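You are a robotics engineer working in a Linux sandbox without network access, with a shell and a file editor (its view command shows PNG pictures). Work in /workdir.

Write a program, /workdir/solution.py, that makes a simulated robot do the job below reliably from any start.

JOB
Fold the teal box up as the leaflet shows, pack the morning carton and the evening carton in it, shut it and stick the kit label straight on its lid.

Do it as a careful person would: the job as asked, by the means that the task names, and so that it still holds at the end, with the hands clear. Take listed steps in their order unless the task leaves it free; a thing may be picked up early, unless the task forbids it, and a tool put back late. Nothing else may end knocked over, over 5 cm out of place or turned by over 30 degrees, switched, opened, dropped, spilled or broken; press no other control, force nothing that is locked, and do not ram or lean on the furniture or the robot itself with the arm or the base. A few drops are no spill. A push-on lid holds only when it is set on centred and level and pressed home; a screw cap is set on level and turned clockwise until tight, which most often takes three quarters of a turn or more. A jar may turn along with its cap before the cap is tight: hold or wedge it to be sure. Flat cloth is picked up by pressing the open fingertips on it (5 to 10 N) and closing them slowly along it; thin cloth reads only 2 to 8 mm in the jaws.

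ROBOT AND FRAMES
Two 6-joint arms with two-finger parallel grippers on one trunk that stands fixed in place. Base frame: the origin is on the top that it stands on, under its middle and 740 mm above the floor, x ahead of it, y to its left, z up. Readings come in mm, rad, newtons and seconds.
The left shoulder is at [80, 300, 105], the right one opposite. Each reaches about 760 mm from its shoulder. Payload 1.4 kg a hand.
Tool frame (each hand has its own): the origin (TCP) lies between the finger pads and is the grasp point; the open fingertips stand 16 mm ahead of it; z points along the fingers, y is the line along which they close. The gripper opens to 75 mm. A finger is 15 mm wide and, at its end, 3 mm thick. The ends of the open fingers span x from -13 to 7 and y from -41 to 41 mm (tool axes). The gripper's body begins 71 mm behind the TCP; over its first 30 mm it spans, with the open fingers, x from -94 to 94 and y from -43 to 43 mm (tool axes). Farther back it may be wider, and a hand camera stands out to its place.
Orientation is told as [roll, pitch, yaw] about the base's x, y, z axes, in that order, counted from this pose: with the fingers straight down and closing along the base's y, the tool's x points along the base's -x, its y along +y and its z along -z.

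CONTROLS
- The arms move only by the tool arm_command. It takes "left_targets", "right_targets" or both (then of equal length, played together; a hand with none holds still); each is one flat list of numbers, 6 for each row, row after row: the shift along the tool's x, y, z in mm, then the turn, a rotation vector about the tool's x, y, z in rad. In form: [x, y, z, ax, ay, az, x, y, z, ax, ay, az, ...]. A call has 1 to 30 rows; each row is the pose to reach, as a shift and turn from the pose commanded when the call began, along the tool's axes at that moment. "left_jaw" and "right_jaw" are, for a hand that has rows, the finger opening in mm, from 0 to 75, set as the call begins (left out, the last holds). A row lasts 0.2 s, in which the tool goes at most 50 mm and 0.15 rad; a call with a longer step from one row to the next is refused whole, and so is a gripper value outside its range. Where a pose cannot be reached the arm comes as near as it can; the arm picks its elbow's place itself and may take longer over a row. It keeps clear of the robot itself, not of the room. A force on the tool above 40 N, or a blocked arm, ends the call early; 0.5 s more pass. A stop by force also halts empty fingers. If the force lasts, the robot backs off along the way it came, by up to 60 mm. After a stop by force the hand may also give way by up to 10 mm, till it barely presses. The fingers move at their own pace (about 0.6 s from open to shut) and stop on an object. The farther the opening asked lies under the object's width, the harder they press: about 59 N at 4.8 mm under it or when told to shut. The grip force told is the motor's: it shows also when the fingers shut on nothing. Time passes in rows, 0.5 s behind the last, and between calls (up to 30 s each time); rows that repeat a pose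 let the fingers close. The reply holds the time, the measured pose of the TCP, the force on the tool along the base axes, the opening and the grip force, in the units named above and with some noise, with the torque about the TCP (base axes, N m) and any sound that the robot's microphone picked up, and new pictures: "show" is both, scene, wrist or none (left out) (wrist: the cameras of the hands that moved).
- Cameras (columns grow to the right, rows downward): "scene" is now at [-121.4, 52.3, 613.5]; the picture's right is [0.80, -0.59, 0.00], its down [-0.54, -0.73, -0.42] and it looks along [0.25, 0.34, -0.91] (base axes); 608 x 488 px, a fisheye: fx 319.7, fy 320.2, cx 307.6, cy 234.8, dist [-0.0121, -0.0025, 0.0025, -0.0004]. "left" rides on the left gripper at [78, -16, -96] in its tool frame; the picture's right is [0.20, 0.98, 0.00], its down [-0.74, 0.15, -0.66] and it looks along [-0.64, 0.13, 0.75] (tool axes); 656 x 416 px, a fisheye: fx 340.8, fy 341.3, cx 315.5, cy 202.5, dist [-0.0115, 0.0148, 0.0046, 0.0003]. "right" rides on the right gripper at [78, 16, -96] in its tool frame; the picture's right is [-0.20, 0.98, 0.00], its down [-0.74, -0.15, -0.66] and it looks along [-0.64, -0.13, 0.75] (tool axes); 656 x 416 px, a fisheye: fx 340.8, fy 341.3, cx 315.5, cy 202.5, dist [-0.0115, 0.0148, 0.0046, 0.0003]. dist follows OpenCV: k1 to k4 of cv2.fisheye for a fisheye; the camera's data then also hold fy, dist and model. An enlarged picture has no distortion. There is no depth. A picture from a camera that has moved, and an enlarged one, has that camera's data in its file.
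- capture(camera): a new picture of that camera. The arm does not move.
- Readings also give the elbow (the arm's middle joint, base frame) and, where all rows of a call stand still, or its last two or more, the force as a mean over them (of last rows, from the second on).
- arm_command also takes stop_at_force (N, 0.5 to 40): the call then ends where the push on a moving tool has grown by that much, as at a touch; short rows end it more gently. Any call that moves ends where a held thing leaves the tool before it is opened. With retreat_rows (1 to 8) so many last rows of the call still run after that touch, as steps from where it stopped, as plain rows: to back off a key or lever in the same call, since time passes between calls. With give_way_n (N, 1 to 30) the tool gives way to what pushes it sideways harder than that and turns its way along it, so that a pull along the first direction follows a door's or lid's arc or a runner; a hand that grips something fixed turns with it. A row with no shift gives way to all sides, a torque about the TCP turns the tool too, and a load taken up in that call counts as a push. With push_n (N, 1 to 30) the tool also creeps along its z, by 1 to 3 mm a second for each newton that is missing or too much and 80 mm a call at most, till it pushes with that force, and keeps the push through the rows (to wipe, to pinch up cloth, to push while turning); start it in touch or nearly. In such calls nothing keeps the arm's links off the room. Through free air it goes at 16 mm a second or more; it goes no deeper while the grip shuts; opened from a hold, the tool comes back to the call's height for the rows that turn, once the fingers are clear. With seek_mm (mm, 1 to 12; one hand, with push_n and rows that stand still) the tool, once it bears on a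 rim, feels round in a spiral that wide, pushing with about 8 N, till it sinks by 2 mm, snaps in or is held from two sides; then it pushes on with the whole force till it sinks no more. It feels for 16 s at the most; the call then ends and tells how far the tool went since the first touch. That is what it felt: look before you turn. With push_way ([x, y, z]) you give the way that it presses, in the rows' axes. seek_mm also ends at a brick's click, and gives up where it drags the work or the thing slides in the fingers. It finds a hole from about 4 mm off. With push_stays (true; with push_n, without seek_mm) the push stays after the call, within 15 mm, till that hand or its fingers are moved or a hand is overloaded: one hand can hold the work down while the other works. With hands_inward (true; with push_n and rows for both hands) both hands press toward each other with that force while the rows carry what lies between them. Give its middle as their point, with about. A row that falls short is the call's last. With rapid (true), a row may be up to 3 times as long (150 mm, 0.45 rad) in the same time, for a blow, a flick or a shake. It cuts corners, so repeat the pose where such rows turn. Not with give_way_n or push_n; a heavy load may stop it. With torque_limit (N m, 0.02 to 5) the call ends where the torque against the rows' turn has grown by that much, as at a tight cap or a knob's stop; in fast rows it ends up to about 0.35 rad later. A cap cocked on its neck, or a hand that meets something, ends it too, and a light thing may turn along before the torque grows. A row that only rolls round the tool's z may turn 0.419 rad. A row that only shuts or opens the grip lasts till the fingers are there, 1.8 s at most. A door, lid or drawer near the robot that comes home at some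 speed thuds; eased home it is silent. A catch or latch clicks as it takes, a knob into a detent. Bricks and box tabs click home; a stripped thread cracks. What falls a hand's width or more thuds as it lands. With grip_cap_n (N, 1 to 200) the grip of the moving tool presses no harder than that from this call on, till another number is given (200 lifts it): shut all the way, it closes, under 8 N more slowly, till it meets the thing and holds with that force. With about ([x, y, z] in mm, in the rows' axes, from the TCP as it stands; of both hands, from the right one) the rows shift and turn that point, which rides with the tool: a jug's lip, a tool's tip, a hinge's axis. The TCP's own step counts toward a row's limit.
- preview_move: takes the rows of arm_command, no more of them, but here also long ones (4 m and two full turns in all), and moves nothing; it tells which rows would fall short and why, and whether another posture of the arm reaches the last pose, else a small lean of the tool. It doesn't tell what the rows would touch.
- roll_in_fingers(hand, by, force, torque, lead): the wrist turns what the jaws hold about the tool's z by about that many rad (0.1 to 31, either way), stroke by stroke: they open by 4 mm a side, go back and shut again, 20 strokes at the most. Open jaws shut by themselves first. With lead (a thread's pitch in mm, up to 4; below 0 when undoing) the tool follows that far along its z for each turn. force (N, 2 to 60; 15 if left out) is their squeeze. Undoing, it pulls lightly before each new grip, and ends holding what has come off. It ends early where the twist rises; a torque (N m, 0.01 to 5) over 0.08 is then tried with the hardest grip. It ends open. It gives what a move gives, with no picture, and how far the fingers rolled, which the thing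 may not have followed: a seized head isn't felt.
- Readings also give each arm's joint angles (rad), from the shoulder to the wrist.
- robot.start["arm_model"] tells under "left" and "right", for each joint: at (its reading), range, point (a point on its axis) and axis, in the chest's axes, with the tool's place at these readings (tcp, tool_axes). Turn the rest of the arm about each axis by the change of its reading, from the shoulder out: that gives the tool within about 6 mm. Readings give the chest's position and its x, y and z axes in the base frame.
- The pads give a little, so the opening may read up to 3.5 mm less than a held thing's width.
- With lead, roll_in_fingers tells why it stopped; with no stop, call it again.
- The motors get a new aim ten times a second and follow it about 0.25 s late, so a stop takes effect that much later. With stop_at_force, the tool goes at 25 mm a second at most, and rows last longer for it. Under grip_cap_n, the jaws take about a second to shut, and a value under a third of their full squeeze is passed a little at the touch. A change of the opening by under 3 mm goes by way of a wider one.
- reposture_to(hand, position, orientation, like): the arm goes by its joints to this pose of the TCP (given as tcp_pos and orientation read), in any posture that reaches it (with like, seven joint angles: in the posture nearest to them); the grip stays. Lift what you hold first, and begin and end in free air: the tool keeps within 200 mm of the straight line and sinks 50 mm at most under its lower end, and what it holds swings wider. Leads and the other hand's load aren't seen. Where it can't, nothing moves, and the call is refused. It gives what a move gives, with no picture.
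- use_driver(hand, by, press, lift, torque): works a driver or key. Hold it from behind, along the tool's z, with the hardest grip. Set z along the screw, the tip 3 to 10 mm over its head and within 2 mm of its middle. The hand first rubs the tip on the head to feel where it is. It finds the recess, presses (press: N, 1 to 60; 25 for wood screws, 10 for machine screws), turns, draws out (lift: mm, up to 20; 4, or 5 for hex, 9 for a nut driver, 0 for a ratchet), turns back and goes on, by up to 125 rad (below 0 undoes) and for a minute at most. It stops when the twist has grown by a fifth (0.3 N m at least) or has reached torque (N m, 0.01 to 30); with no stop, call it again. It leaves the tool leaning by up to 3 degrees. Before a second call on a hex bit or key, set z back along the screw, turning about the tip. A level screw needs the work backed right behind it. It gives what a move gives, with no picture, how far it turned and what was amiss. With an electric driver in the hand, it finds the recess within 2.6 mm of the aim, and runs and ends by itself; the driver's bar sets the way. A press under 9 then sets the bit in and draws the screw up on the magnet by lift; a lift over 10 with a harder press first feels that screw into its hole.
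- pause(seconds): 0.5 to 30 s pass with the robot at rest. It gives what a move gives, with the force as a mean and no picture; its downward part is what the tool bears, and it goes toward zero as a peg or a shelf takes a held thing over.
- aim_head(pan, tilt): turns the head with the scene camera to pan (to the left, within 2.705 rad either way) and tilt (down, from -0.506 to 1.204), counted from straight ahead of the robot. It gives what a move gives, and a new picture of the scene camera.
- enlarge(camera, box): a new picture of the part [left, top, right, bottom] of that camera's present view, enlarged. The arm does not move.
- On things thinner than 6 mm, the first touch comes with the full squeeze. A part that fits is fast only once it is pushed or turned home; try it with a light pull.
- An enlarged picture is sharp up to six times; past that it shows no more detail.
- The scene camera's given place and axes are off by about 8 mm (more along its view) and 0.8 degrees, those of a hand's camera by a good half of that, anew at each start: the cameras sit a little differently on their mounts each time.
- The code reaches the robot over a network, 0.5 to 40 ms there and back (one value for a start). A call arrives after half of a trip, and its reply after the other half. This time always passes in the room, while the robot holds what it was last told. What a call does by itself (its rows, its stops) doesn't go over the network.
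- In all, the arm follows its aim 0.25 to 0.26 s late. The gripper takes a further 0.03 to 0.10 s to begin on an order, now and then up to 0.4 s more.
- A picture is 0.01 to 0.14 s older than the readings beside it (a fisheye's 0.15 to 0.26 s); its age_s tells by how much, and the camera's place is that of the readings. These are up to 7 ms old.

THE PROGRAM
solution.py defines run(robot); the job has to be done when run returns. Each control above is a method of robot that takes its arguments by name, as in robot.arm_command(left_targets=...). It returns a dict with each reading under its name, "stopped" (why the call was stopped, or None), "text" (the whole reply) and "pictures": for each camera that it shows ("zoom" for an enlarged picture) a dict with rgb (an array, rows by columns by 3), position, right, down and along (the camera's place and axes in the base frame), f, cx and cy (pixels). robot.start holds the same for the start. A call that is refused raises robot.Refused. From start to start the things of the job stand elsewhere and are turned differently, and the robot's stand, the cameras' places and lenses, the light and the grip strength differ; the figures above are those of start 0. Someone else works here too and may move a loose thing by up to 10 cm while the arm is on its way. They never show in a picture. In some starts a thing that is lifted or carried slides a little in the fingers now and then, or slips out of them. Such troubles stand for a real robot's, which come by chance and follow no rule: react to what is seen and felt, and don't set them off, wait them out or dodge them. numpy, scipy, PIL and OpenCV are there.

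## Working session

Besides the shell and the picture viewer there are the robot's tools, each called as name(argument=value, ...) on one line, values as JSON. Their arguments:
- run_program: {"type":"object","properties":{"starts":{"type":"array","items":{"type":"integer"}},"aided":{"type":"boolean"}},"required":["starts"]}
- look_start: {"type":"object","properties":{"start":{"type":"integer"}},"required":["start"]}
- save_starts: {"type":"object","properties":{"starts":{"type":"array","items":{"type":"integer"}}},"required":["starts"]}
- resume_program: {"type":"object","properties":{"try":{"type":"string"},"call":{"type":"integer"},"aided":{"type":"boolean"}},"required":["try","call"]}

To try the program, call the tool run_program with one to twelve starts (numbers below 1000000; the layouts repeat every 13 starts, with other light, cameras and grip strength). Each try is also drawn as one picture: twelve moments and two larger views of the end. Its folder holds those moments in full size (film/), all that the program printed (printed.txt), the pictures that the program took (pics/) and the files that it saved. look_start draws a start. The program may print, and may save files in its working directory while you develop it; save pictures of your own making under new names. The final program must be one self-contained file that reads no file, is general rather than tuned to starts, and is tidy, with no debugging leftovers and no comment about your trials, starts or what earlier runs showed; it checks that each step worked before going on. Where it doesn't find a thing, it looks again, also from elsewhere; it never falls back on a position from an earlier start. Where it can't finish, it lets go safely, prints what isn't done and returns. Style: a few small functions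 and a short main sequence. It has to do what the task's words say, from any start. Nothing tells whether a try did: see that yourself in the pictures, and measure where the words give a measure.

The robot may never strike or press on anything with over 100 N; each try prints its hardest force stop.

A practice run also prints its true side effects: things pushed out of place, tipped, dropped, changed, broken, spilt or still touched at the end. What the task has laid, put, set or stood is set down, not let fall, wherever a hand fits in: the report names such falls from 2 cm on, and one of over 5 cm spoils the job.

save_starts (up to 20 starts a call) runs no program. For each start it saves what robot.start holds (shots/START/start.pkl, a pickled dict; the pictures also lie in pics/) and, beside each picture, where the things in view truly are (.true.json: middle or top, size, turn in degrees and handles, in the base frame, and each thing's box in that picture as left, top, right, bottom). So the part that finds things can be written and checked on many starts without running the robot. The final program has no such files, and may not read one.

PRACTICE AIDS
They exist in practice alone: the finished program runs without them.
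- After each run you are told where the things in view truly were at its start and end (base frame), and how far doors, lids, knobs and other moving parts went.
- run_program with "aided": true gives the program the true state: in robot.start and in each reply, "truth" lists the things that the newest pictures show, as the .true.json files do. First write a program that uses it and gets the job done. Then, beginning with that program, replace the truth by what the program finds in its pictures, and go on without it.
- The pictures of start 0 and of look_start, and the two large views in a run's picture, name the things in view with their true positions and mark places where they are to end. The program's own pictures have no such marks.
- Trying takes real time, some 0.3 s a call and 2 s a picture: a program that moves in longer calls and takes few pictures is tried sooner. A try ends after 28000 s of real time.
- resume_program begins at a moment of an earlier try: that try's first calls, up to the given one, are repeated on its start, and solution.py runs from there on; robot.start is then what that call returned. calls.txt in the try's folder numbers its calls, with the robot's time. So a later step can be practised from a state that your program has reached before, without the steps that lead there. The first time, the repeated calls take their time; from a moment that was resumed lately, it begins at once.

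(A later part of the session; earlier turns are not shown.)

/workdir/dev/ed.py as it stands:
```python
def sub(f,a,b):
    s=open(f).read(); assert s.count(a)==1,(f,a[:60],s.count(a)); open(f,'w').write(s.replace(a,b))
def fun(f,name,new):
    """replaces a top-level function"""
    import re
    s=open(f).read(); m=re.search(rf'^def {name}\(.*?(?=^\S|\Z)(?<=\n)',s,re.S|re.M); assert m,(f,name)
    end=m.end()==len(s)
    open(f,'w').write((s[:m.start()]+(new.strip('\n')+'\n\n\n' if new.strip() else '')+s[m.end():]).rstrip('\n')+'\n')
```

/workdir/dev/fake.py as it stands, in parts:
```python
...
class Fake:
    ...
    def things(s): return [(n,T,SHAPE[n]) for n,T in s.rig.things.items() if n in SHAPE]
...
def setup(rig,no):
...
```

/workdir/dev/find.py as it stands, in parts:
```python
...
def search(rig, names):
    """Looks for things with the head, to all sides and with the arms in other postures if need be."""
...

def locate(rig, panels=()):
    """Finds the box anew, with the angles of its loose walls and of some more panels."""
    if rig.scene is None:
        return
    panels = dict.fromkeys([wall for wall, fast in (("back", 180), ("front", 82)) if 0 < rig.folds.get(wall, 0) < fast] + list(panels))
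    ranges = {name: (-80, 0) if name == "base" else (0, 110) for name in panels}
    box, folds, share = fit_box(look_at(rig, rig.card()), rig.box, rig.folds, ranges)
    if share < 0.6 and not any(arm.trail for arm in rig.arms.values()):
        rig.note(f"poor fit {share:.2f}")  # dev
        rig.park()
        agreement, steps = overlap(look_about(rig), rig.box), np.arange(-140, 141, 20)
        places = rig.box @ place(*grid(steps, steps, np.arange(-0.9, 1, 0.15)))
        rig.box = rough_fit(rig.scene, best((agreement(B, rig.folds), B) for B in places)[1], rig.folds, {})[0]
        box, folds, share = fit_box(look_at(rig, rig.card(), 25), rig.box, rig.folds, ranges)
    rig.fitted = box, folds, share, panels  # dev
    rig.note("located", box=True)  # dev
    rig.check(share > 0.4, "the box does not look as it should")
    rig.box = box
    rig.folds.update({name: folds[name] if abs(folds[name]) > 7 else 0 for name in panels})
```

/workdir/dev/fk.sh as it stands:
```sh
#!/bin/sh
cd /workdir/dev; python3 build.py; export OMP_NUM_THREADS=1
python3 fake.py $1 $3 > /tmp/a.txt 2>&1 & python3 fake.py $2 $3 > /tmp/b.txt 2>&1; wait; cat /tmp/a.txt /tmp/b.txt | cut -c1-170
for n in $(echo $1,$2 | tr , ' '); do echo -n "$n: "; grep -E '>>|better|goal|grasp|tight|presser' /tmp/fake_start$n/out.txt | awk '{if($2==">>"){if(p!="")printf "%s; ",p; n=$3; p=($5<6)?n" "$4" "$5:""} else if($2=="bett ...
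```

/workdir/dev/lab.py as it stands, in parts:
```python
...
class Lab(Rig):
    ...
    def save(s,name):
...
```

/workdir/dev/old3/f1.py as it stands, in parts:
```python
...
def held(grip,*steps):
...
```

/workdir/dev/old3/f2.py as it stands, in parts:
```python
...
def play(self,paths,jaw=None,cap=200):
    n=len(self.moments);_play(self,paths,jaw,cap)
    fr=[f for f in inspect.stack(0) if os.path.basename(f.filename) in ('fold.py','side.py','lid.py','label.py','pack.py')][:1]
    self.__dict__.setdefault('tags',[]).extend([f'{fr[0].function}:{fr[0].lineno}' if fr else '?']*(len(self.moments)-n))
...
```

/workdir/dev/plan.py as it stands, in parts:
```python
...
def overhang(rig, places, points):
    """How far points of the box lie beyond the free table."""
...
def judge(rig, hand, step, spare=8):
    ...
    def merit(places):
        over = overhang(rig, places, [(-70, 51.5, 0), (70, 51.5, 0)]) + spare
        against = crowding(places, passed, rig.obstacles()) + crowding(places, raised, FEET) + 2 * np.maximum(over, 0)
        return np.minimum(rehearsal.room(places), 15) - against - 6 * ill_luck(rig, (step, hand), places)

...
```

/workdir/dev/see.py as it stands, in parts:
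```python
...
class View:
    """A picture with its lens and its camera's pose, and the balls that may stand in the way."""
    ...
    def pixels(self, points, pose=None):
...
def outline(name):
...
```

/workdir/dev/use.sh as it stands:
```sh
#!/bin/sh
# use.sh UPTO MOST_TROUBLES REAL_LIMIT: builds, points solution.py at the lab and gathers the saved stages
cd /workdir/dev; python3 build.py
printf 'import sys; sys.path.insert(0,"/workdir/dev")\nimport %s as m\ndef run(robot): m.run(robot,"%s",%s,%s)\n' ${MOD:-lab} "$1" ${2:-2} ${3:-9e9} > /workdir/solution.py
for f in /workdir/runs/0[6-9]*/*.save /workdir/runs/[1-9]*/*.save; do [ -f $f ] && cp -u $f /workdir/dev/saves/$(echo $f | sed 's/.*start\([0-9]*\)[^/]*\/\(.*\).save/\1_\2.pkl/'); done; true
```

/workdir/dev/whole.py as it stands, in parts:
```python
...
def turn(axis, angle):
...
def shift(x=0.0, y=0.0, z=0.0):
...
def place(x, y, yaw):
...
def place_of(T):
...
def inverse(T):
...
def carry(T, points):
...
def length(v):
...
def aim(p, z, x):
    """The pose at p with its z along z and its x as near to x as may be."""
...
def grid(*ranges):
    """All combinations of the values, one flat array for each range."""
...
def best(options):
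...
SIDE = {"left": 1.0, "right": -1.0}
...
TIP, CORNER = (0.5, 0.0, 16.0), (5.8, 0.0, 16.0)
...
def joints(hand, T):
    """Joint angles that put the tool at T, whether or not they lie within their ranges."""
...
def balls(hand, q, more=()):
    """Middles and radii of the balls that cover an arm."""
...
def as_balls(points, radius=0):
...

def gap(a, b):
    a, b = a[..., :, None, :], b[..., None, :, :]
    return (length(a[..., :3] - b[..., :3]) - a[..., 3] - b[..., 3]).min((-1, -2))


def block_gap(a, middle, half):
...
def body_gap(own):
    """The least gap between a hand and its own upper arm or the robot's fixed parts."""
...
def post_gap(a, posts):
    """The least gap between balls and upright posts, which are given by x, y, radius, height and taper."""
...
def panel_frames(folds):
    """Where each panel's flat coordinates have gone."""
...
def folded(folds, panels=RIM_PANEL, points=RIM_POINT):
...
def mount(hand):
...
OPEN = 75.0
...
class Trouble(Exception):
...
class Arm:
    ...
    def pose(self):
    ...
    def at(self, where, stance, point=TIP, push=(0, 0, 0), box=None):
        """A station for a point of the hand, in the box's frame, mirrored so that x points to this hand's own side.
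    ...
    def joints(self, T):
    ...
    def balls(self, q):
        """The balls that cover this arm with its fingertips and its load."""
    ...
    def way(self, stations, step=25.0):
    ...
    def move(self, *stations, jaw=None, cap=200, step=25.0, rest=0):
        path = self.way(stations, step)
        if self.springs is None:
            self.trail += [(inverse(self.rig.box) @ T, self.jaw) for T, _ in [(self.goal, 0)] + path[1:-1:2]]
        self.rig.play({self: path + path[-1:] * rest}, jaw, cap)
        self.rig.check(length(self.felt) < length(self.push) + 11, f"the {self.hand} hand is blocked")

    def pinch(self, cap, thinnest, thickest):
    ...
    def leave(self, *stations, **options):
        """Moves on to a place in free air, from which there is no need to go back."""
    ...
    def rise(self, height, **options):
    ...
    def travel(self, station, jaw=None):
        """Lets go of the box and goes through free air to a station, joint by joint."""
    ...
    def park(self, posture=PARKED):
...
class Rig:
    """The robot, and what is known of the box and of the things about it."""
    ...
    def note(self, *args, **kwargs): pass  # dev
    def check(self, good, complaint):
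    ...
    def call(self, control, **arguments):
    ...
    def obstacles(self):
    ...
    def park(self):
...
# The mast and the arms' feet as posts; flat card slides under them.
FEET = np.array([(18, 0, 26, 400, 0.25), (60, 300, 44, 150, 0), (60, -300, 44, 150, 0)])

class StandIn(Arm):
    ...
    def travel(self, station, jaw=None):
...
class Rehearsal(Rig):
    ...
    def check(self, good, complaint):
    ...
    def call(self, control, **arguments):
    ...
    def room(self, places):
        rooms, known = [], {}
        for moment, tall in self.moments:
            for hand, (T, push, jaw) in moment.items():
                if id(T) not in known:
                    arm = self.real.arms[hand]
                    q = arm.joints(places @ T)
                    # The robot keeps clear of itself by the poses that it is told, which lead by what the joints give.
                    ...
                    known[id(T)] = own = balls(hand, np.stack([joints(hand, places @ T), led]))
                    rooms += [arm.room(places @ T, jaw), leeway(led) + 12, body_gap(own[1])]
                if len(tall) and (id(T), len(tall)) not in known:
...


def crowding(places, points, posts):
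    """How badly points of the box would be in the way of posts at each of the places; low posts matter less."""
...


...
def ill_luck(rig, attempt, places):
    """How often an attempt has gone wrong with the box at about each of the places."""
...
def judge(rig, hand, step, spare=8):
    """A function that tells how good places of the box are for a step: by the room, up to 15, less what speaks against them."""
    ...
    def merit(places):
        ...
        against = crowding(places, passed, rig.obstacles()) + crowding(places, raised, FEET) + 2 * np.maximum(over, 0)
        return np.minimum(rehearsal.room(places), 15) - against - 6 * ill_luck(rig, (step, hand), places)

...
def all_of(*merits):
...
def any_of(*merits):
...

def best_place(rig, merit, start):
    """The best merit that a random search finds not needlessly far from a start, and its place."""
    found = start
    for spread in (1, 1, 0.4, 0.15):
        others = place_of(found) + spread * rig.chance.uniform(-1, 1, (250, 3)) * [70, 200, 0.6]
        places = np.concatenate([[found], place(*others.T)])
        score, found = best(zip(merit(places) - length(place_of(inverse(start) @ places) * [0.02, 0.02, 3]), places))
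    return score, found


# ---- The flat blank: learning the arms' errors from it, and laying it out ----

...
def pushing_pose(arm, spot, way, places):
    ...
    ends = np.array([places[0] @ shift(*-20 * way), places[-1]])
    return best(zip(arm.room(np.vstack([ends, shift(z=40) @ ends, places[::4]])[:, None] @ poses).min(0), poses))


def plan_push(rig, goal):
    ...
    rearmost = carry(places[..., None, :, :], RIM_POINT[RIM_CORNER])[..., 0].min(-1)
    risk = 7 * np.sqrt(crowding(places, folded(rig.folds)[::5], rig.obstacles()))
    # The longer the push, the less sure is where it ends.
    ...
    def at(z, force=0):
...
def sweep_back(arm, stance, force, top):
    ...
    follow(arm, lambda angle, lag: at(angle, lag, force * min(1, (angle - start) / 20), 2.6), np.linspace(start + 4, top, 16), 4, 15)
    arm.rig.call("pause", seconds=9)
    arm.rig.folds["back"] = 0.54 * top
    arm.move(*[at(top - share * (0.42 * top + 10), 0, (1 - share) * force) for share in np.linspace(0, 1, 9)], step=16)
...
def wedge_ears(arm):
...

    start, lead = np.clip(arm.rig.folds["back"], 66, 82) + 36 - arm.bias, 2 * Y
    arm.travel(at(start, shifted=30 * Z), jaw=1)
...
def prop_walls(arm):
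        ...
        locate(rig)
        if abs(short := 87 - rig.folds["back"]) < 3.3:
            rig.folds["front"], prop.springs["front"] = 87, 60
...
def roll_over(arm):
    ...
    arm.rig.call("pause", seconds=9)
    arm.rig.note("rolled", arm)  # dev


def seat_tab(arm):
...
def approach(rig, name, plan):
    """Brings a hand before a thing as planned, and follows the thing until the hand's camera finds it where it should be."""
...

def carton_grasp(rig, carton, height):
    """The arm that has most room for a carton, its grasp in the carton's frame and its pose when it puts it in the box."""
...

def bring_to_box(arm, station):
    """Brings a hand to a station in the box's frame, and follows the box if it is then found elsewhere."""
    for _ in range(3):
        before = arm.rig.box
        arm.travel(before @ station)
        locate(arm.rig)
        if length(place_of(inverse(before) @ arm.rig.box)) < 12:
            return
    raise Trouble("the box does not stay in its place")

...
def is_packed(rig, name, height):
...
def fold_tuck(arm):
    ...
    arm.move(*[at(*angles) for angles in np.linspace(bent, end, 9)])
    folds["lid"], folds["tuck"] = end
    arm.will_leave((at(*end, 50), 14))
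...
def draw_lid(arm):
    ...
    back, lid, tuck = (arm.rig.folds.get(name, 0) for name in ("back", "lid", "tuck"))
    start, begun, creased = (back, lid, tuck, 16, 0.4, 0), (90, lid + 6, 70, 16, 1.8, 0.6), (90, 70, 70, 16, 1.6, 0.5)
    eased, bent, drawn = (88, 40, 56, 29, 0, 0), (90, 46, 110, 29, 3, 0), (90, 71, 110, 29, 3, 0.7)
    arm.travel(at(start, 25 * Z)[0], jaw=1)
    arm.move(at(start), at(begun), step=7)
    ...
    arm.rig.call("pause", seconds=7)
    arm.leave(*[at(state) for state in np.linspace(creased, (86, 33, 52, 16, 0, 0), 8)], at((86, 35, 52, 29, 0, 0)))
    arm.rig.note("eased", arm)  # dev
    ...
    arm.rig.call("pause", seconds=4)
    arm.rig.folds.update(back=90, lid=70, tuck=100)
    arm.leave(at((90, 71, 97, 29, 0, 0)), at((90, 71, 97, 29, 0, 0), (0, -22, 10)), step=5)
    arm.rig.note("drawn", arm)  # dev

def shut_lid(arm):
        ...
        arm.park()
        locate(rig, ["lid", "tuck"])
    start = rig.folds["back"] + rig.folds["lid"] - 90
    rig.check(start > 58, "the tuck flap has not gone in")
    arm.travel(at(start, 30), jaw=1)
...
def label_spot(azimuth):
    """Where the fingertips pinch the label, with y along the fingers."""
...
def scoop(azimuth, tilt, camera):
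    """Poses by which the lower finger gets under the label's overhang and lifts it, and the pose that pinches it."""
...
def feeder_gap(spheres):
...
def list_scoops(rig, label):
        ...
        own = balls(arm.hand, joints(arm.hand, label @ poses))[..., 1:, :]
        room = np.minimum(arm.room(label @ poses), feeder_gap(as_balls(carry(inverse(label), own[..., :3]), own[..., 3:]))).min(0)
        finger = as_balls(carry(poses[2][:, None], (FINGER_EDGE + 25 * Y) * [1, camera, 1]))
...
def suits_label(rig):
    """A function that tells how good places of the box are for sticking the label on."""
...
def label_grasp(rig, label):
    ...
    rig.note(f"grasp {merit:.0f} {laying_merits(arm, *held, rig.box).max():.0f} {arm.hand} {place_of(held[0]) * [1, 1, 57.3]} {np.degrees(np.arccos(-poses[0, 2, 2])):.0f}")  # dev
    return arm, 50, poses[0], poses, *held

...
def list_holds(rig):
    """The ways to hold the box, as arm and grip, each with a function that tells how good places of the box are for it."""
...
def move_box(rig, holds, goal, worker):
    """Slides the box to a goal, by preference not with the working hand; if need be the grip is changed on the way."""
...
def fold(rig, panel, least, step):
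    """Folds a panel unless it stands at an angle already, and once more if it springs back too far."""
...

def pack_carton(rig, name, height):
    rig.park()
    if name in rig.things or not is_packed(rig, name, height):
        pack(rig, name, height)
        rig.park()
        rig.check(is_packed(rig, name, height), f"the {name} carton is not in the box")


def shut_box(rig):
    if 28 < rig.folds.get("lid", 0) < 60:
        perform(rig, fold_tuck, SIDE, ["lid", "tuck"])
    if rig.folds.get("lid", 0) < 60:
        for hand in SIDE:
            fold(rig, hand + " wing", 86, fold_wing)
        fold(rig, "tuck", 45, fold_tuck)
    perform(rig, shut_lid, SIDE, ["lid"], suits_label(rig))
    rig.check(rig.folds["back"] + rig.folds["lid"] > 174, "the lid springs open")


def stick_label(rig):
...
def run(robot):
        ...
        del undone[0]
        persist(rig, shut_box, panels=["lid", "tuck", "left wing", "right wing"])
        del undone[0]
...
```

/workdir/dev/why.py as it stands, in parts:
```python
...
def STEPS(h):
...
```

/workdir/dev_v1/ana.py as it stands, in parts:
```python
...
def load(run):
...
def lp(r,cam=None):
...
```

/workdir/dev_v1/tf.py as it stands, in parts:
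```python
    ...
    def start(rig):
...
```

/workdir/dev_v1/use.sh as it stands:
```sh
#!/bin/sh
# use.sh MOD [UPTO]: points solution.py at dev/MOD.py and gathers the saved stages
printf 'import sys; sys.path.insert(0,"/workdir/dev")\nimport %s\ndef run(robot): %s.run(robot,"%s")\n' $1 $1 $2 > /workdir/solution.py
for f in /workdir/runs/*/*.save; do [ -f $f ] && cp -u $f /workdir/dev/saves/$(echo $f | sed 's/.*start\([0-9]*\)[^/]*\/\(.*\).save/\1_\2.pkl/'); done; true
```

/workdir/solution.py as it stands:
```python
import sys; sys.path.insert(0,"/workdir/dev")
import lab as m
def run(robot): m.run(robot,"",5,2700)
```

```bash
cd /workdir/dev; cat > e_.py <<'E'
from ed import *
sub('kin.py','''def gap(a, b):''','''def seen_from(T, spheres):
    return as_balls(carry(inverse(T)[..., None, :, :], spheres[..., :3]), spheres[..., 3:])


def gap(a, b):''')
sub('plan.py','''FEET = np.array([(18, 0, 26, 400, 0.25), (60, 300, 44, 150, 0), (60, -300, 44, 150, 0)])''',
'''FEET = np.array([(18, 0, 26, 400, 0.25), *((76, s * y, 26, 150, 0) for s in (1, -1) for y in range(220, 381, 32))])''')
sub('plan.py','body_gap(own[1])]','body_gap(own).min(0) - 5]')
fun('plan.py','crowding','''def crowding(places, points, posts, low=22):
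    """How badly points of the box would be in the way of posts at each of the places; low posts matter less."""
    spots = as_balls(carry(places[..., None, :, :], points))
    return np.max([((25 - post_gap(spots, post[None])) / 10) ** 3 * min(post[3] / low, 1) for post in posts], 0, initial=0)
''')
sub('plan.py','''        return np.minimum(rehearsal.room(places), 15) - against - 6 * ill_luck(rig, (step, hand), places)''',
'''        remote = np.maximum(np.abs(places[..., :2, 3]) - [335, 190], 0).sum(-1) / 14
        return np.minimum(rehearsal.room(places), 15) - against - remote - 6 * ill_luck(rig, (step, hand), places)''')
fun('plan.py','best_place','''def best_place(rig, merit, start):
    """The best merit that a random search finds not needlessly far from a start, and its place."""
    draw, fittest = rig.chance.uniform, start[None]
    others = np.vstack([place_of(start) + draw(-1, 1, (200, 3)) * [70, 150, 0.6], draw([160, -280, -2.4], [340, 280, -0.75], (300, 3))])
    for spread in (0.6, 0.3, 0.12, 0):
        places = np.concatenate([fittest, place(*others.T)])
        scores = merit(places) - length(place_of(inverse(start) @ places) * [0.02, 0.02, 3])
        fittest = places[np.argsort(-scores)[:5]]
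        others = place_of(fittest).repeat(50, 0) + spread * draw(-1, 1, (250, 3)) * [70, 150, 0.6]
    return scores.max(), fittest[0]
''')
sub('lay.py','folded(rig.folds)[::5], rig.obstacles()))','folded(rig.folds)[::5], rig.obstacles(), low=60))')
sub('lay.py','''    return best(zip(arm.room(np.vstack([ends, shift(z=40) @ ends, places[::4]])[:, None] @ poses).min(0), poses))''',
'''    passed, rim = np.vstack([ends, shift(z=40) @ ends, places[::4]])[:, None], folded(arm.rig.folds)[::3]
    room = arm.room(passed @ poses)
    if len(raised := rim[rim[:, 2] > 25]):
        own = seen_from(passed, balls(arm.hand, joints(arm.hand, passed @ poses)))
        room = np.minimum(room, gap(own[..., :13, :], as_balls(raised)) + 3)
    return best(zip(room.min(0), poses))''')
sub('rig.py','''        self.rig.check(length(self.felt) < length(self.push) + 11, f"the {self.hand} hand is blocked")''',
'''        astray = length(carry(self.pose, TIP) - carry(self.goal, TIP)) > 9
        self.rig.check(length(self.felt) < length(self.push) + (11 if astray else 24), f"the {self.hand} hand is blocked")''')
sub('side.py','+ 36 - arm.bias, 2 * Y','+ 37 - arm.bias, 1.5 * Y')
sub('side.py','abs(short := 87 - rig.folds["back"]) < 3.3','abs(short := 87.5 - rig.folds["back"]) < 3.6')
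sub('side.py','''    arm.rig.call("pause", seconds=9)
    arm.rig.note("rolled", arm)  # dev''','''    arm.rig.note("rolled", arm)  # dev
    arm.rig.check(arm.pose[2, 3] < arm.goal[2, 3] + 14, f"the {arm.hand} side catches on the ears")
    arm.rig.call("pause", seconds=9)''')
sub('find.py','''    ranges = {name: (-80, 0) if name == "base" else (0, 110) for name in panels}''',
'''    held = any(rig.folds.get(hand + " inner") == 90 for hand in SIDE)
    ranges = {name: {"base": (-80, 0), "back": (66 * held, 110)}.get(name, (0, 110)) for name in panels}''')
sub('label.py','feeder_gap(as_balls(carry(inverse(label), own[..., :3]), own[..., 3:]))','feeder_gap(seen_from(label, own))')
sub('label.py','''    return arm, 50, poses[0], poses, *held''','''    return arm, 50, shift(0, 25 * abs(held[0][0, 1]), 12) @ poses[0] @ shift(z=-12), poses, *held''')

fun('pack.py','carton_grasp','''def carton_room(arm, poses, places):
    """The room of an open hand at poses and on its way down to them, with the open box at the places."""
    rooms = []
    for T in (poses, shift(z=90 - poses[..., 2, 3]) @ poses):
        own = seen_from(places, balls(arm.hand, joints(arm.hand, T))[..., [1, 2, 3, 4, 10, 11, 12], :])
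        lid = seen_from(panel_frames(arm.rig.folds)["lid"], own)
        gaps = block_gap(own, (0, 0, 30), (88, 53, 30)), block_gap(lid, (0, 158, 0), (128, 52, 3)), block_gap(lid, (0, 236, 0), (74, 27, 3))
        rooms.append(np.minimum(arm.room(T, OPEN), np.min(gaps, 0) + 8))
    return np.min(rooms, 0).clip(max=25)


def list_grasps(arm, carton, height):
    """An arm's ways to take a carton: merit, drawback, the pose in the carton's frame and two in the box's frame to put it in."""
    flip, skew, tilt = grid((0, np.pi), (-0.25, 0, 0.25), (-0.12, 0, 0.12))
    for lean, along in itertools.product(np.arange(-0.3, 0.65, 0.15), (-15, 0, 15)):
        grasp = shift(along) @ turn("y", lean) @ aim([0, 0, 16], -Z, X)
        takes = shift(z=-12) @ turn("z", flip + skew) @ turn("x", tilt) @ grasp
        # The closing fingers set a carton straight that they meet a little askew.
        merit, take = best(zip(carton_room(arm, carton @ takes, arm.rig.box) - 25 * (abs(skew) + abs(tilt)), takes))
        yield merit, 5 * abs(lean - 0.2) + 0.2 * abs(along), take, shift(0, 5, height + 5) @ turn("z", np.array([0, np.pi])) @ grasp


def suits_carton(arm, carton, height):
    """A function that tells how good places of the box are for packing a carton."""
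    grasps = sorted(list_grasps(arm, carton, height), key=lambda grasp: grasp[1] - grasp[0])[:7]
    return lambda places: np.max([np.minimum(carton_room(arm, carton @ take, places), carton_room(arm, places @ put, places)).clip(max=merit) - drawback
                                  for merit, drawback, take, puts in grasps for put in puts], 0)


def carton_grasp(rig, carton, height):
    merit, arm, take, put = best((min(merit, carton_room(arm, rig.box @ put, rig.box)) - drawback, arm, take, put) for arm in rig.arms.values()
                                 for merit, drawback, take, puts in list_grasps(arm, carton, height) for put in puts)
    rig.note(f"grasp {merit:.0f} {arm.hand}")  # dev
    rig.check(merit > -40, "the carton lies out of reach")
    return arm, OPEN, shift(z=50) @ take, take, put
''')
fun('pack.py','bring_to_box','''def bring_to_box(arm, station):
    """Brings a hand to a station in the box's frame, and follows the box if it is then found elsewhere."""
    for _ in range(3):
        arm.travel(arm.rig.box @ station)
        locate(arm.rig, least=0.4)
        if length(place_of(inverse(arm.rig.box) @ arm.goal @ inverse(station))) < 12:
            return
    raise Trouble("the box does not stay in its place")
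''')
fun('pack.py','pack','''def set_down(arm, T):
    arm.move(shift(z=10) @ T, T, (T, -2 * Z), step=10)
    arm.rig.note("put", arm)  # dev
    arm.load = []
    arm.move(arm.goal, jaw=54, rest=3)


def pack(rig, name, height):
    """Takes a carton and puts it in the box, or back where it lay if something gets in the way."""
    arm, take, put = approach(rig, name, lambda carton: carton_grasp(rig, carton, height))
    take, above = rig.things.pop(name) @ take, shift(z=100 - put[2, 3]) @ put
    before = shift(y=-45) @ above
    arm.move(shift(z=45) @ take, shift(z=15) @ take, take, step=10)
    arm.pinch(40, 39, 49)
    arm.load = [(4, x, 0, 8, 30) for x in (-25, 25)]
    try:
        arm.rise(55)
        bring_to_box(arm, before)
        rig.check(39 < arm.width < 49, f"the {name} carton has slipped out")
        arm.move(rig.box @ above, step=10)
        set_down(arm, rig.box @ put)
    except Trouble:
        if arm.load and 39 < arm.width < 49:
            arm.travel(shift(z=55) @ take)
            set_down(arm, take)
            arm.rise(55)
        raise
    arm.leave(*rig.box @ [above, before])
''')
sub('find.py','def locate(rig, panels=()):','def locate(rig, panels=(), least=0.6):')
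sub('find.py','''panels."""
    if rig.scene is None''','''panels; if too little fits, it is sought all about."""
    if rig.scene is None''')
sub('find.py','if share < 0.6 and','if share < least and')

fun('main.py','perform','''def make_room(rig, merits):
    """The hand with the best merit, if need be after the box has been slid to a better place."""
    score, hand = best((merit(rig.box), hand) for hand, merit in merits.items())
    rig.note(f">> {getattr(__import__('sys')._getframe(1).f_locals.get('step'), '__name__', 'pack')} {hand} {score:.0f}")  # dev
    if score < 8 and rig.folds.get("front", 0) > 30 > rig.folds.get("lid", 0):
        holds = list_holds(rig)
        better, goal, other = best((*best_place(rig, all_of(merit, any_of(*holds.values())), rig.box), hand) for hand, merit in merits.items())
        rig.note(f"better {other} {better:.0f} {place_of(goal) * [1, 1, 57.3]}")  # dev
        if better > score + 3:
            move_box(rig, holds, goal, other)
            return other
    return hand


def perform(rig, step, hands, panels, *demands):
    """Takes a step with the hand that has most room for it, and measures the panels that it is to fold."""
    hand = make_room(rig, {hand: all_of(judge(rig, hand, step), *demands) for hand in hands})
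    rig.mishaps.append(((step, hand), rig.box))
    step(rig.arms[hand])
    rig.mishaps.pop()
    for arm in (rig.arms[hand], rig.arms[hand].other):
        if not arm.grip:
            arm.park()
    locate(rig, panels)
    rig.save(rig.stage)  # dev
''')
fun('main.py','pack_carton','''def pack_carton(rig, name, height):
    rig.park()
    if name not in rig.things:
        if is_packed(rig, name, height):
            return
        rig.things.update(search(rig, [name]))
    make_room(rig, {hand: suits_carton(arm, rig.things[name], height) for hand, arm in rig.arms.items()})
    rig.park()
    pack(rig, name, height)
    rig.park()
    rig.check(is_packed(rig, name, height), f"the {name} carton is not in the box")
''')
fun('main.py','shut_box','''def shut_box(rig):
    """A lid that has come open again is taken up where it stands, unless it has to be bent back first."""
    lid = rig.folds.get("lid", 0)
    if lid < 28:
        for hand in SIDE:
            fold(rig, hand + " wing", 86, fold_wing)
    if 52 < lid < 60 or not rig.folds.get("tuck"):
        perform(rig, fold_tuck, SIDE, ["lid"])
    perform(rig, shut_lid, SIDE, ["lid"], suits_label(rig))
    rig.check(rig.folds["back"] + rig.folds["lid"] > 174, "the lid springs open")
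''')
sub('main.py','panels=["lid", "tuck", "left wing", "right wing"])','panels=["lid", "left wing", "right wing"], tries=6)')
sub('lid.py','(90, 70, 70, 16, 1.6, 0.5)','(90, 77, 70, 16, 1.7, 0.6)')
sub('lid.py','(88, 40, 56, 29, 0, 0), (90, 46, 110, 29, 3, 0), (90, 71, 110, 29, 3, 0.7)','(88, 43, 56, 29, 0, 0), (90, 47, 107, 29, 3, 0), (90, 69, 114, 29, 3.2, 0.7)')
sub('lid.py','(86, 33, 52, 16, 0, 0), 8)], at((86, 35, 52, 29, 0, 0))','(86, 35, 52, 16, 0, 0), 8)], at((86, 37, 52, 29, 0, 0))')
sub('lid.py','''    arm.rig.folds.update(back=90, lid=70, tuck=100)
    arm.leave(at((90, 71, 97, 29, 0, 0)), at((90, 71, 97, 29, 0, 0), (0, -22, 10)), step=5)
    arm.rig.note("drawn", arm)  # dev''','''    arm.move(at(loosed), at(loosed, (0, -22, 10)), step=5)
    arm.rig.note("drawn", arm)  # dev
    arm.leave(at(loosed, (30, -42, 30)), step=10)
    # Should the flap have slipped, the lid now stands half open.
    arm.rig.folds.update(lid=41, tuck=57)''')
sub('lid.py','''    arm.travel(at(start, 25 * Z)[0], jaw=1)''','''    loosed = (90, 71, 97, 29, 0, 0)
    arm.travel(at(start, 25 * Z)[0], jaw=1)''')
sub('lid.py','''        locate(rig, ["lid", "tuck"])
''','''        locate(rig, ["lid", "tuck"])
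        rig.folds["tuck"] = 57 if rig.folds["lid"] < 60 else 90
''')
sub('lid.py','''    folds["lid"], folds["tuck"] = end''','''    folds.update(lid=end[0], tuck=57)''')
E
python3 e_.py; python3 build.py; grep -n -A45 "^def rough_fit" see.py; cat > t_.py <<'E'
from whole import *
from ana import load, lp
L=load('75_1'); 
for h in SIDE:
  v=View(lp([r for r in L.values() if r['name']=='capture' and h in r['pictures']][0]))
  for camera in (1,-1):
    print(h,camera,end=': ')
    for az in (-90,-45,0,45,90):
      for tilt in (35,75):
        P=scoop(np.radians(az),np.radians(tilt),camera)[0];S=label_spot(np.radians(az))
        v.pose=shift(0,25*abs(S[0,1]),12)@P@shift(z=-12)@mount(h)
        uv=v.pixels(outline('label'));print(int(uv[:,1].min()),int(uv[:,1].max()),end=' | ')
    print()
E
python3 t_.py
```

```text
173:def rough_fit(view, box, folds, ranges):
174-    """The box's place near a guess and its folds within their ranges, by the area that they cover."""
175-    agreement = overlap(view, box)
176-    for size in (1, 0.5):
177-        for name, (low, high) in ranges.items():
178-            angles = np.r_[folds.get(name, 0), np.arange(low, high + 1, 5)]
179-            folds = best((agreement(box, {**folds, name: a}) - 0.5 * abs(a - angles[0]), {**folds, name: a}) for a in angles)[1]
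180-        for step in np.diag([6, 6, 0.04]) * size:
181-            box = best((agreement(box @ place(*n * step), folds) - abs(n), box @ place(*n * step)) for n in range(-4, 5))[1]
182-    return box, folds
183-
184-
185-def fit_box(view, box, folds, ranges):
186-    """The box's place and folds in a view, and the share of its visible edges that bear them out."""
187-    box, folds = rough_fit(view, box, folds, ranges)
188-    spreads = [6 if name in ranges else 2 if folds.get(name) else 0.2 if name == "base" else 1 for name in PANELS]
189-
190-    def unpack(v):
191-        return box @ place(*v[:3] * [10, 10, 0.07]), {n: folds.get(n, 0) + d for n, d in zip(PANELS, v[3:] * spreads)}
192-
193-    def misses(v):
194-        B, angles = unpack(v)
195-        off = edge_misses(view, inverse(B) @ view.pose, angles, edges) / (0.2 * reach)
196-        return np.r_[2 * v, off / (1 + off**2) ** 0.35]
197-
198-    v = np.zeros(3 + len(spreads))
199-    for reach in (14, 8, 4, 2.5):
200-        B, angles = unpack(v)
201-        edges, share = find_edges(view, inverse(B) @ view.pose, angles, reach)
202-        v = least_squares(misses, v, method="lm", ftol=1e-2).x
203-    return *unpack(v), share
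204-
205-
206-def sight_fingertips(views, camera):
207-    """Pixels of the two open fingertips, which alone stay dark in all of a hand's views."""
208-    bright, tips = np.sort([view.rgb[..., 1] for view in views], 0)[-2].astype(np.float32), []
209-    for mark in TIP_MARKS:
210-        tip, root = views[0].pixels([mark, mark + [-4, 3 * np.sign(mark[1]), -35]], camera)
211-        u, v = np.round(tip).astype(int)
212-        about = cv2.resize(bright[v - 45:v + 75, u - 60:u + 60], None, fx=4, fy=4, interpolation=cv2.INTER_CUBIC)
213-        dark = about < (np.percentile(about, 5) + np.percentile(about[:100], 30)) / 2
214-        _, labels, stats, _ = cv2.connectedComponentsWithStats(dark.astype(np.uint8))
215-        rows, columns = np.nonzero(labels == 1 + stats[1:, cv2.CC_STAT_AREA].argmax())
216-        spots = (np.c_[columns, rows] - 1.5) / 4 + [u - 60, v - 45]
217-        ahead = spots @ unit(tip - root)
218-        tips.append(spots[ahead > ahead.max() - 1.5].mean(0))
left 1: 32 193 | 51 218 | 20 161 | 43 174 | 28 167 | 45 193 | 13 175 | 36 192 | 6 173 | 28 199 | 
left -1: 6 152 | -4 164 | 12 167 | -2 165 | 46 145 | 22 157 | 6 160 | -2 149 | 37 174 | 20 186 | 
right 1: 37 174 | 20 186 | 6 160 | -2 149 | 46 145 | 22 157 | 12 167 | -2 165 | 6 152 | -4 164 | 
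right -1: 6 173 | 28 199 | 13 175 | 36 192 | 28 167 | 45 193 | 20 161 | 43 174 | 32 193 | 51 218 | 
```

```bash
cd /workdir/dev; sed -i 's/@ poses\[0\] @ shift(z=-12), poses/@ poses[0] @ shift(z=-25), poses/' label.py; python3 build.py; cat why.py; export OMP_NUM_THREADS=1; (python3 why.py 1,2 raise,side1,raise2,side2 > /tmp/a.txt 2>&1 & python3 why.py 8,9 raise,side1,raise2,side2 > /tmp/b.txt 2>&1; wait; cat /tmp/a.txt /tmp/b.txt | cut -c1-200)
```

```text
"""why.py LAYOUT steps [x,y,yaw ...]: what limits the steps at these places, or at their best places"""
import sys,inspect
from lab import *
import fake
class R: start=pickle.load(open('/workdir/shots/10/start.pkl','rb'))
EARS={f'{s} {w} ear':88 for s in SIDE for w in ('front','back')}
def sh(h): return {f'{h} {p}':90 for p in ('outer','top','inner')}
def STEPS(h):
    o='left' if h=='right' else 'right';T={'front':85,'back':85,**EARS,**sh(h),**sh(o)};W={**T,'left wing':88,'right wing':88};E={'back':67,'front':64,**EARS};S={'back':85,'front':85,**EARS,**sh(o)}
    return {'lift':(lift_lid,{}),'back':(bend_back,{}),'front':(bend_front,{'back':47}),'grip':(grip_front,{'back':42,'front':50}),'back2':(raise_back,{'back':42,'front':54}),
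    'fear':(fold_front_ear,{'back':75,'front':64}),'bear':(fold_back_ear,{'back':70,'front':64}),'raise':(raise_side,E),'side1':(close_first_side,{**E,h+' outer':48}),
    'raise2':(raise_side,S),'side2':(close_second_side,{**S,h+' outer':48}),'wing':(fold_wing,T),'tuck':(fold_tuck,W),'shut':(shut_lid,{**W,'tuck':57})}
_play=Rehearsal.play
def play(self,paths,jaw=None,cap=200):
    n=len(self.moments);_play(self,paths,jaw,cap)
    fr=[f for f in inspect.stack(0) if f.function not in ('play','move','travel','leave','rise','release','park','pinch','follow')][0]
    src=open(fr.filename).read().split('\n');d=max(i for i in range(fr.lineno) if src[i].startswith('def '))
    self.__dict__.setdefault('tags',[]).extend([f'{fr.function}+{fr.lineno-d-1}']*(len(self.moments)-n))
Rehearsal.play=play
def why(rig,r,B,k=3):
    bad={}
    for (m,tall),tag in zip(r.moments,r.tags):
        bs=[]
        for h,(T,push,jaw) in m.items():
            q=joints(h,B@T);qq=rig.arms[h].joints(B@T);led=qq+give(h,qq,B[:3,:3]@push);j=np.minimum(qq-LOW,HIGH-qq).argmin();b=balls(h,q)
            tips=np.vstack([b[:10],as_balls(carry(B@T,[(0,s*jaw/2,16) for s in (1,-1)]))]);O=rig.obstacles();g=[post_gap(tips,o[None]) for o in O]
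            for key,v in [(f'J{j+1}{"-+"[int(qq[j]>(LOW+HIGH)[j]/2)]}',leeway(qq)),('led',leeway(led)+12),('pole' if gap(b[:10],BODY[4:])==body_gap(b) else 'body',min(body_gap(balls(h,qq)),body_gap(balls(h,led)))),('table',(b[1:10,2]-b[1:10,3]).min()+8),(f'thing{O[np.argmin(g),3]:.0f}',min(g)),('card',gap(b[FOREARM_BALLS],as_balls(carry(B,tall)))+5 if len(tall) else 99),('parked',gap(b[:10],balls(rig.arms[h].other.hand,PARKED)[14:]))]:
                if v<bad.get(h[0]+key,(999,))[0]: bad[h[0]+key]=v,tag
            bs.append(balls(h,np.stack([q,led]))[:,:13])
        if len(bs)==2 and (v:=gap(*bs).min())<bad.get('arms',(999,))[0]: bad['arms']=v,tag
    rims=np.array([folded(dict(f))[::5] for f in r.shapes]);c=crowding(B,np.vstack(rims),rig.obstacles())+1000*round(float(crowding(B,np.vstack(rims[:,rims[...,2].max(0)>15]),FEET)))
    return (f'c{c:.0f} ' if c else '')+'; '.join(f'{n} {v:.0f} {t}' for n,(v,t) in sorted(bad.items(),key=lambda x:x[1])[:k] if v<10)
if __name__=='__main__':
  for no in map(int,sys.argv[1].split(',')):
    rig=Rig(R);fake.setup(rig,no)
    for n in STEPS('left') if sys.argv[2]=='all' else sys.argv[2].split(','):
        for h in SIDE:
            f,rig.folds=STEPS(h)[n];r=Rehearsal(rig,h,f)
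            for p in sys.argv[3:]:
                x,y,a=eval(p);print(no,n,h[0],p,why(rig,r,place(x,y,np.radians(a))))
            if not sys.argv[3:]:
                s,B=best_place(rig,judge(rig,h,f),place(220,rig.box[1,3]/2,-1.57))
                if s<7: print(no,n,h[0],f'{s:.0f}',np.round(place_of(B)*[1,1,57.3]).astype(int),why(rig,r,B),flush=True)
1 raise l 2 [ 210  -44 -130] c0 lJ4+ 7 raise_side+4; rbody 10 raise_side+10
1 raise r 3 [ 239 -132  -84] c0 rJ4+ 6 raise_side+4
1 side1 l -11 [225 -93 -72] c0 lthing75 -7 seat_tab+25; lpole -5 seat_tab+23; rbody -2 __init__+54
1 side1 r -25 [ 238 -123  -97] c4 rbody -15 grip_side+8; lthing75 -10 __init__+54
1 raise2 l -12 [ 225 -133 -110] rJ4+ -10 __init__+54; lthing75 -8 raise_side+7; rled 2 __init__+54
1 side2 l 2 [ 229 -127 -105] lthing75 4 roll_over+10; rbody 9 grip_side+8
1 side2 r 1 [232 -68 -78] lpole 7 grip_side+8; rbody 7 seat_tab+23
2 raise l -3 [ 205  -53 -131] c2 lJ4+ 5 raise_side+4; rbody 7 grip_front+13; rpole 7 raise_side+7
2 raise r 1 [ 255 -168  -93] rJ4+ 2 raise_side+4; lthing75 5 raise_side+5; rbody 8 raise_side+13
2 side1 l 1 [ 247 -189  -79] lthing75 6 roll_over+10; rbody 7 wedge_ears+17; lbody 8 seat_tab+11
2 side1 r -19 [ 248 -127  -99] c1 lthing75 -14 __init__+54; rbody -13 grip_side+8
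8 raise l -5 [ 180 -132 -137] c0 rJ1+ -1 raise_side+5; rbody 3 grip_front+13; lJ4+ 6 raise_side+4
8 raise r -13 [ 243 -211 -100] c0 rJ4+ -7 raise_side+4; rbody -3 raise_side+9; rled 5 raise_side+4
8 side1 l -3 [ 242 -188  -78] lthing75 1 land+124; rbody 5 wedge_ears+17; lbody 7 seat_tab+11
8 side1 r -44 [ 221 -192  -58] rJ4+ -41 roll_over+9; rJ6- -38 grip_front+6; rbody -36 grip_side+8
8 raise2 l -37 [ 230 -253  -69] lJ4+ -27 raise_side+9; lthing75 -25 raise_side+6; rbody -24 grip_side+8
8 side2 l -14 [ 235 -153 -111] c4 rJ4+ -6 __init__+54; lthing75 -3 seat_tab+21; rbody 1 __init__+54
8 side2 r -1 [240 -98 -76] c0 lthing75 0 grip_side+4; rbody 5 seat_tab+14
9 raise l -3 [ 189 -115 -135] rbody 4 grip_front+13; rpole 5 raise_side+5; lJ4+ 8 raise_side+4
9 side1 l 1 [ 246 -184  -77] lJ4+ 8 grip_side+3; lbody 9 seat_tab+11; rbody 9 wedge_ears+17
9 side1 r -20 [ 248 -126  -99] c1 rbody -11 grip_side+8; lthing75 -9 __init__+54
9 raise2 l -4 [ 240 -149 -113] rJ4+ -2 grip_side+3; lthing75 2 raise_side+7; rbody 6 grip_side+3
```

```bash
cd /workdir/dev; time sh fk.sh 3,12,11 7,9,6 2>&1 | tail -40
```

```text
    pack(rig, name, height)
    ~~~~^^^^^^^^^^^^^^^^^^^
  File "/workdir/dev/whole.py", line 1706, in pack
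    bring_to_box(arm, before)
    ~~~~~~~~~~~~^^^^^^^^^^^^^
  File "/workdir/dev/whole.py", line 1683, in bring_to_box
    locate(arm.rig, least=0.4)
    ~~~~~~^^^^^^^^^^^^^^^^^^^^
TypeError: <lambda>() got an unexpected keyword argument 'least'
7 [139] wedged: LIMIT right J3 0.019
7 [147] rolled: Lcam/Lupper -4.1
7 [164] >> raise_side right 5: LIMIT right J3 -0.0069
Traceback (most recent call last):
  File "/workdir/dev/fake.py", line 75, in <module>
    f=Fake(no);lab.run(f,*sys.argv[2:3],most=0)
               ~~~~~~~^^^^^^^^^^^^^^^^^^^^^^^^^
  File "/workdir/dev/lab.py", line 69, in run
    try: whole.run(robot);print('END',file=Lab.one.out,flush=True)
         ~~~~~~~~~^^^^^^^
  File "/workdir/dev/whole.py", line 2165, in run
    persist(rig, pack_carton, "morning", CARD)
    ~~~~~~~^^^^^^^^^^^^^^^^^^^^^^^^^^^^^^^^^^^
  File "/workdir/dev/whole.py", line 2143, in persist
    return stage(rig, *arguments)
  File "/workdir/dev/whole.py", line 2098, in pack_carton
    pack(rig, name, height)
    ~~~~^^^^^^^^^^^^^^^^^^^
  File "/workdir/dev/whole.py", line 1706, in pack
    bring_to_box(arm, before)
    ~~~~~~~~~~~~^^^^^^^^^^^^^
  File "/workdir/dev/whole.py", line 1683, in bring_to_box
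    locate(arm.rig, least=0.4)
    ~~~~~~^^^^^^^^^^^^^^^^^^^^
TypeError: <lambda>() got an unexpected keyword argument 'least'
3: 
12: 
11: grasp 2 right; 
7: close_first_side left -7; grasp 2 right; pack right 5
9: raise_side left -18; 
6: grasp -4 left; 
real	1m42.803s
user	2m44.402s
sys	0m2.797s
```

```bash
cd /workdir/dev; grep -n "locate" fake.py lab.py | cut -c1-200; sed -i 's/lambda rig,panels=():/lambda rig,panels=(),least=0:/; s/lambda rig,p=():/lambda rig,p=(),least=0:/' fake.py; grep -n "locate" fake.py | cut -c1-200; grep -E ">>|better|goal|grasp" /tmp/fake_start7/out.txt | cut -c1-100 | tail -32
```

```text
fake.py:69:    W.survey=lambda rig:(setup(rig,rig.robot.no),rig.park());W.locate=lambda *a:None;W.Arm.look=lambda a:V;W.look_at=lambda *a:V;W.recognise=lambda v,n,g,*a:g
69:    W.survey=lambda rig:(setup(rig,rig.robot.no),rig.park());W.locate=lambda *a:None;W.Arm.look=lambda a:V;W.look_at=lambda *a:V;W.recognise=lambda v,n,g,*a:g
[4] goal 14 [212.9  71.4 -90.5]  
[4] >> lift_lid left 15  
[15] >> bend_back left 15  
[29] goal 15 [212.9  71.4 -90.5]  
[29] >> bend_front right 15  
[40] >> raise_back right -4  
[40] better right 15 [221.9  70.5 -94.3]  
[63] >> fold_front_ear right 2  
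[63] better right 15 [227.2  70.3 -97.7]  
[83] >> fold_back_ear right 7  
[83] better right 15 [229.5  90.3 -98.4]  
[92] >> fold_front_ear left 7  
[92] better left 15 [ 225.1   82.5 -103.4]  
[108] >> fold_back_ear left 4  
[108] better left 14 [ 224.5   49.4 -103.4]  
[117] >> raise_side left 15  
[125] >> close_first_side left -13  
[125] better left -7 [231.8  45.8 -90.9]  
[164] >> raise_side right 5  
[164] better right 14 [228.   76.  -80.5]  
[173] >> close_second_side right 3  
[173] better right 15 [225.5  62.6 -76.6]  
[194] >> pack right 2  
[194] better right 5 [218.1  68.3 -79. ]  
[194] grasp 2 right  
```

```bash
cd /workdir/dev; sed -i 's/W.locate=lambda \*a:None/W.locate=lambda *a,**k:None/' fake.py; export OMP_NUM_THREADS=1; python3 why.py 7,3,5,12,10,0 side1 & cat > t_.py <<'E'
from why import *
for no in (7,11,6,3,1,8):
    rig=Rig(R);fake.setup(rig,no);rig.folds=STEPS('left')['wing'][1]
    for name,hgt in (('morning',3),('evening',20)):
        c=rig.things[name];out=[]
        rig.box=place(235,0,-1.57)
        for h,arm in rig.arms.items():
            G=list(list_grasps(arm,c,hgt))
            if max(g[0] for g in G)<-10: continue
            s,B=best_place(rig,all_of(suits_carton(arm,c,hgt),any_of(*list_holds(rig).values())),rig.box)
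            print(no,name,h,f'{s:.0f}',np.round(place_of(B)*[1,1,57.3]),'take',[int(g[0]) for g in G[1::3]],'put',[int(max(carton_room(arm,B@p,B) for p in g[3])) for g in G[1::3]])
E
python3 t_.py; wait
```

```text
7 side1 l -7 [234  43 -91] c0 rJ3+ -6 __init__+54; lbody -0 seat_tab+23; lJ3+ 2 land+124
7 side1 r -4 [ 221   62 -109] rJ6+ -2 grip_side+3; rpole 4 grip_side+8; rbody 4 seat_tab+23
3 side1 l -17 [ 237   78 -113] c2 rpole -9 wedge_ears+17; lbody -6 grip_side+8
5 side1 l -5 [253  78 -92] c2 lbody 2 seat_tab+23; rJ3+ 8 __init__+54
5 side1 r 6 [ 235   64 -107] rJ3+ 8 land+124
12 side1 l 5 [259  15 -89] c0 rJ3+ 7 __init__+54
0 side1 l 5 [ 264   81 -115] c1 
7 morning right 5 [235.   0. -90.] take [-1, 2, 5, 1, -2, -16, -34] put [-28, 4, 13, 1, 0, 0, 0]
7 evening left 9 [232.  -0. -86.] take [-1, 2, 5, 8, 9, 9, 1] put [-30, 9, 19, 7, 9, 11, 10]
7 evening right 9 [232.   3. -93.] take [-1, 2, 6, 8, 9, 6, 2] put [-32, 7, 19, 7, 9, 10, 10]
11 morning left -5 [235.   0. -90.] take [-16, -8, -3, -7, -14, -25, -38] put [-28, 4, 13, 1, 0, 0, 0]
11 morning right 2 [231.   0. -92.] take [-92, -76, -76, -11, 3, 0, 0] put [-29, 6, 14, 4, 3, 2, 2]
11 evening left 8 [234.  -5. -87.] take [-1, 2, 2, 4, 6, 9, 8] put [-33, 6, 19, 6, 8, 10, 9]
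11 evening right 5 [235.   1. -91.] take [-4, 0, 2, 4, 6, 6, 2] put [-30, 9, 17, 4, 6, 8, 7]
6 morning left 8 [229.  -3. -83.] take [-1, 2, 6, 8, 9, 9, 8] put [-34, 7, 18, 9, 9, 9, 8]
6 morning right -0 [230.   4. -96.] take [-76, -76, -76, -76, -77, -77, -34] put [-34, 7, 17, 8, 7, 7, 7]
6 evening left -4 [235.   0. -90.] take [-4, -7, -5, -4, -9, -18, -24] put [-28, 10, 15, 3, 5, 6, 5]
6 evening right -1 [235.   0. -90.] take [-87, -76, -76, -76, -17, 0, 0] put [-28, 10, 15, 3, 5, 6, 5]
3 morning left 5 [232.  -0. -85.] take [-10, 2, -2, 4, 6, 2, -2] put [-31, 8, 16, 6, 6, 5, 5]
3 morning right 8 [228.   9. -97.] take [-24, -8, -3, 4, 9, 9, 2] put [-38, 4, 18, 10, 9, 9, 8]
3 evening left 5 [233.  -1. -90.] take [-1, 2, 6, 5, 6, 6, 5] put [-29, 9, 16, 4, 6, 7, 6]
3 evening right 5 [236.   3. -91.] take [-1, 1, 2, 4, 6, 6, 0] put [-31, 8, 16, 4, 6, 8, 7]
1 morning right 8 [229.  -0. -98.] take [-1, 2, 6, 8, 9, 9, 8] put [-32, -13, -1, 10, 10, 9, 9]
1 evening right 9 [229.  -1. -94.] take [-1, 2, 6, 8, 9, 8, 0] put [-29, 3, 16, 7, 9, 11, 10]
8 morning right -4 [224. -74. -97.] take [-6, -4, -2, -3, -1, -4, -7] put [-27, -13, -1, 2, 1, 0, -1]
8 evening right 7 [202. -79. -98.] take [-1, 2, 6, 8, 9, 9, 8] put [-10, 3, 16, 8, 10, 10, 9]
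```

```bash
cd /workdir/dev; cat > e_.py <<'E'
from ed import *
sub('pack.py','np.min(gaps, 0) + 8))','np.min(gaps, 0) + 14))')
sub('plan.py','''        over = overhang(rig, places, [(-70, 51.5, 0), (70, 51.5, 0)]) + spare''','''        over = overhang(rig, places, [(-70, 51.5, 0), (70, 51.5, 0)]) + spare - 13 * (rig.folds.get("back", 0) > 60)''')
E
python3 e_.py; time sh fk.sh 3,11 7,6 2>&1 | grep -v LIMIT | tail -30
```

```text
TROUBLE the tuck flap has not gone in
3 calls 263 time 714 box [249.6 106.6  -1.2]
11 [193] put: Rcam/pole 0.7
TROUBLE the tuck flap has not gone in
11 calls 280 time 757 box [284.2 -63.5  -1.4]
TROUBLE the tuck flap has not gone in
7 calls 271 time 724 box [245.4  64.8  -1.5]
TROUBLE the tuck flap has not gone in
6 calls 267 time 711 box [ 319.3 -108.3   -1.5]
3: 
11: grasp 3 right; pack right 1; 
7: close_first_side right 5; pack right 5; fold_tuck right 4; 
6: grasp -4 left; pack right -2; 
real	4m24.058s
user	8m5.148s
sys	0m5.000s
```

```bash
cd /workdir/dev; sed -i 's/W.locate=lambda \*a,\*\*k:None/W.locate=lambda r,p=(),**k:r.folds.update(lid=80) if list(p)==["lid","tuck"] else None/' fake.py; sh use.sh "" 6 2900; cat ../solution.py
```

```text
import sys; sys.path.insert(0,"/workdir/dev")
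import lab as m
def run(robot): m.run(robot,"",6,2900)
```

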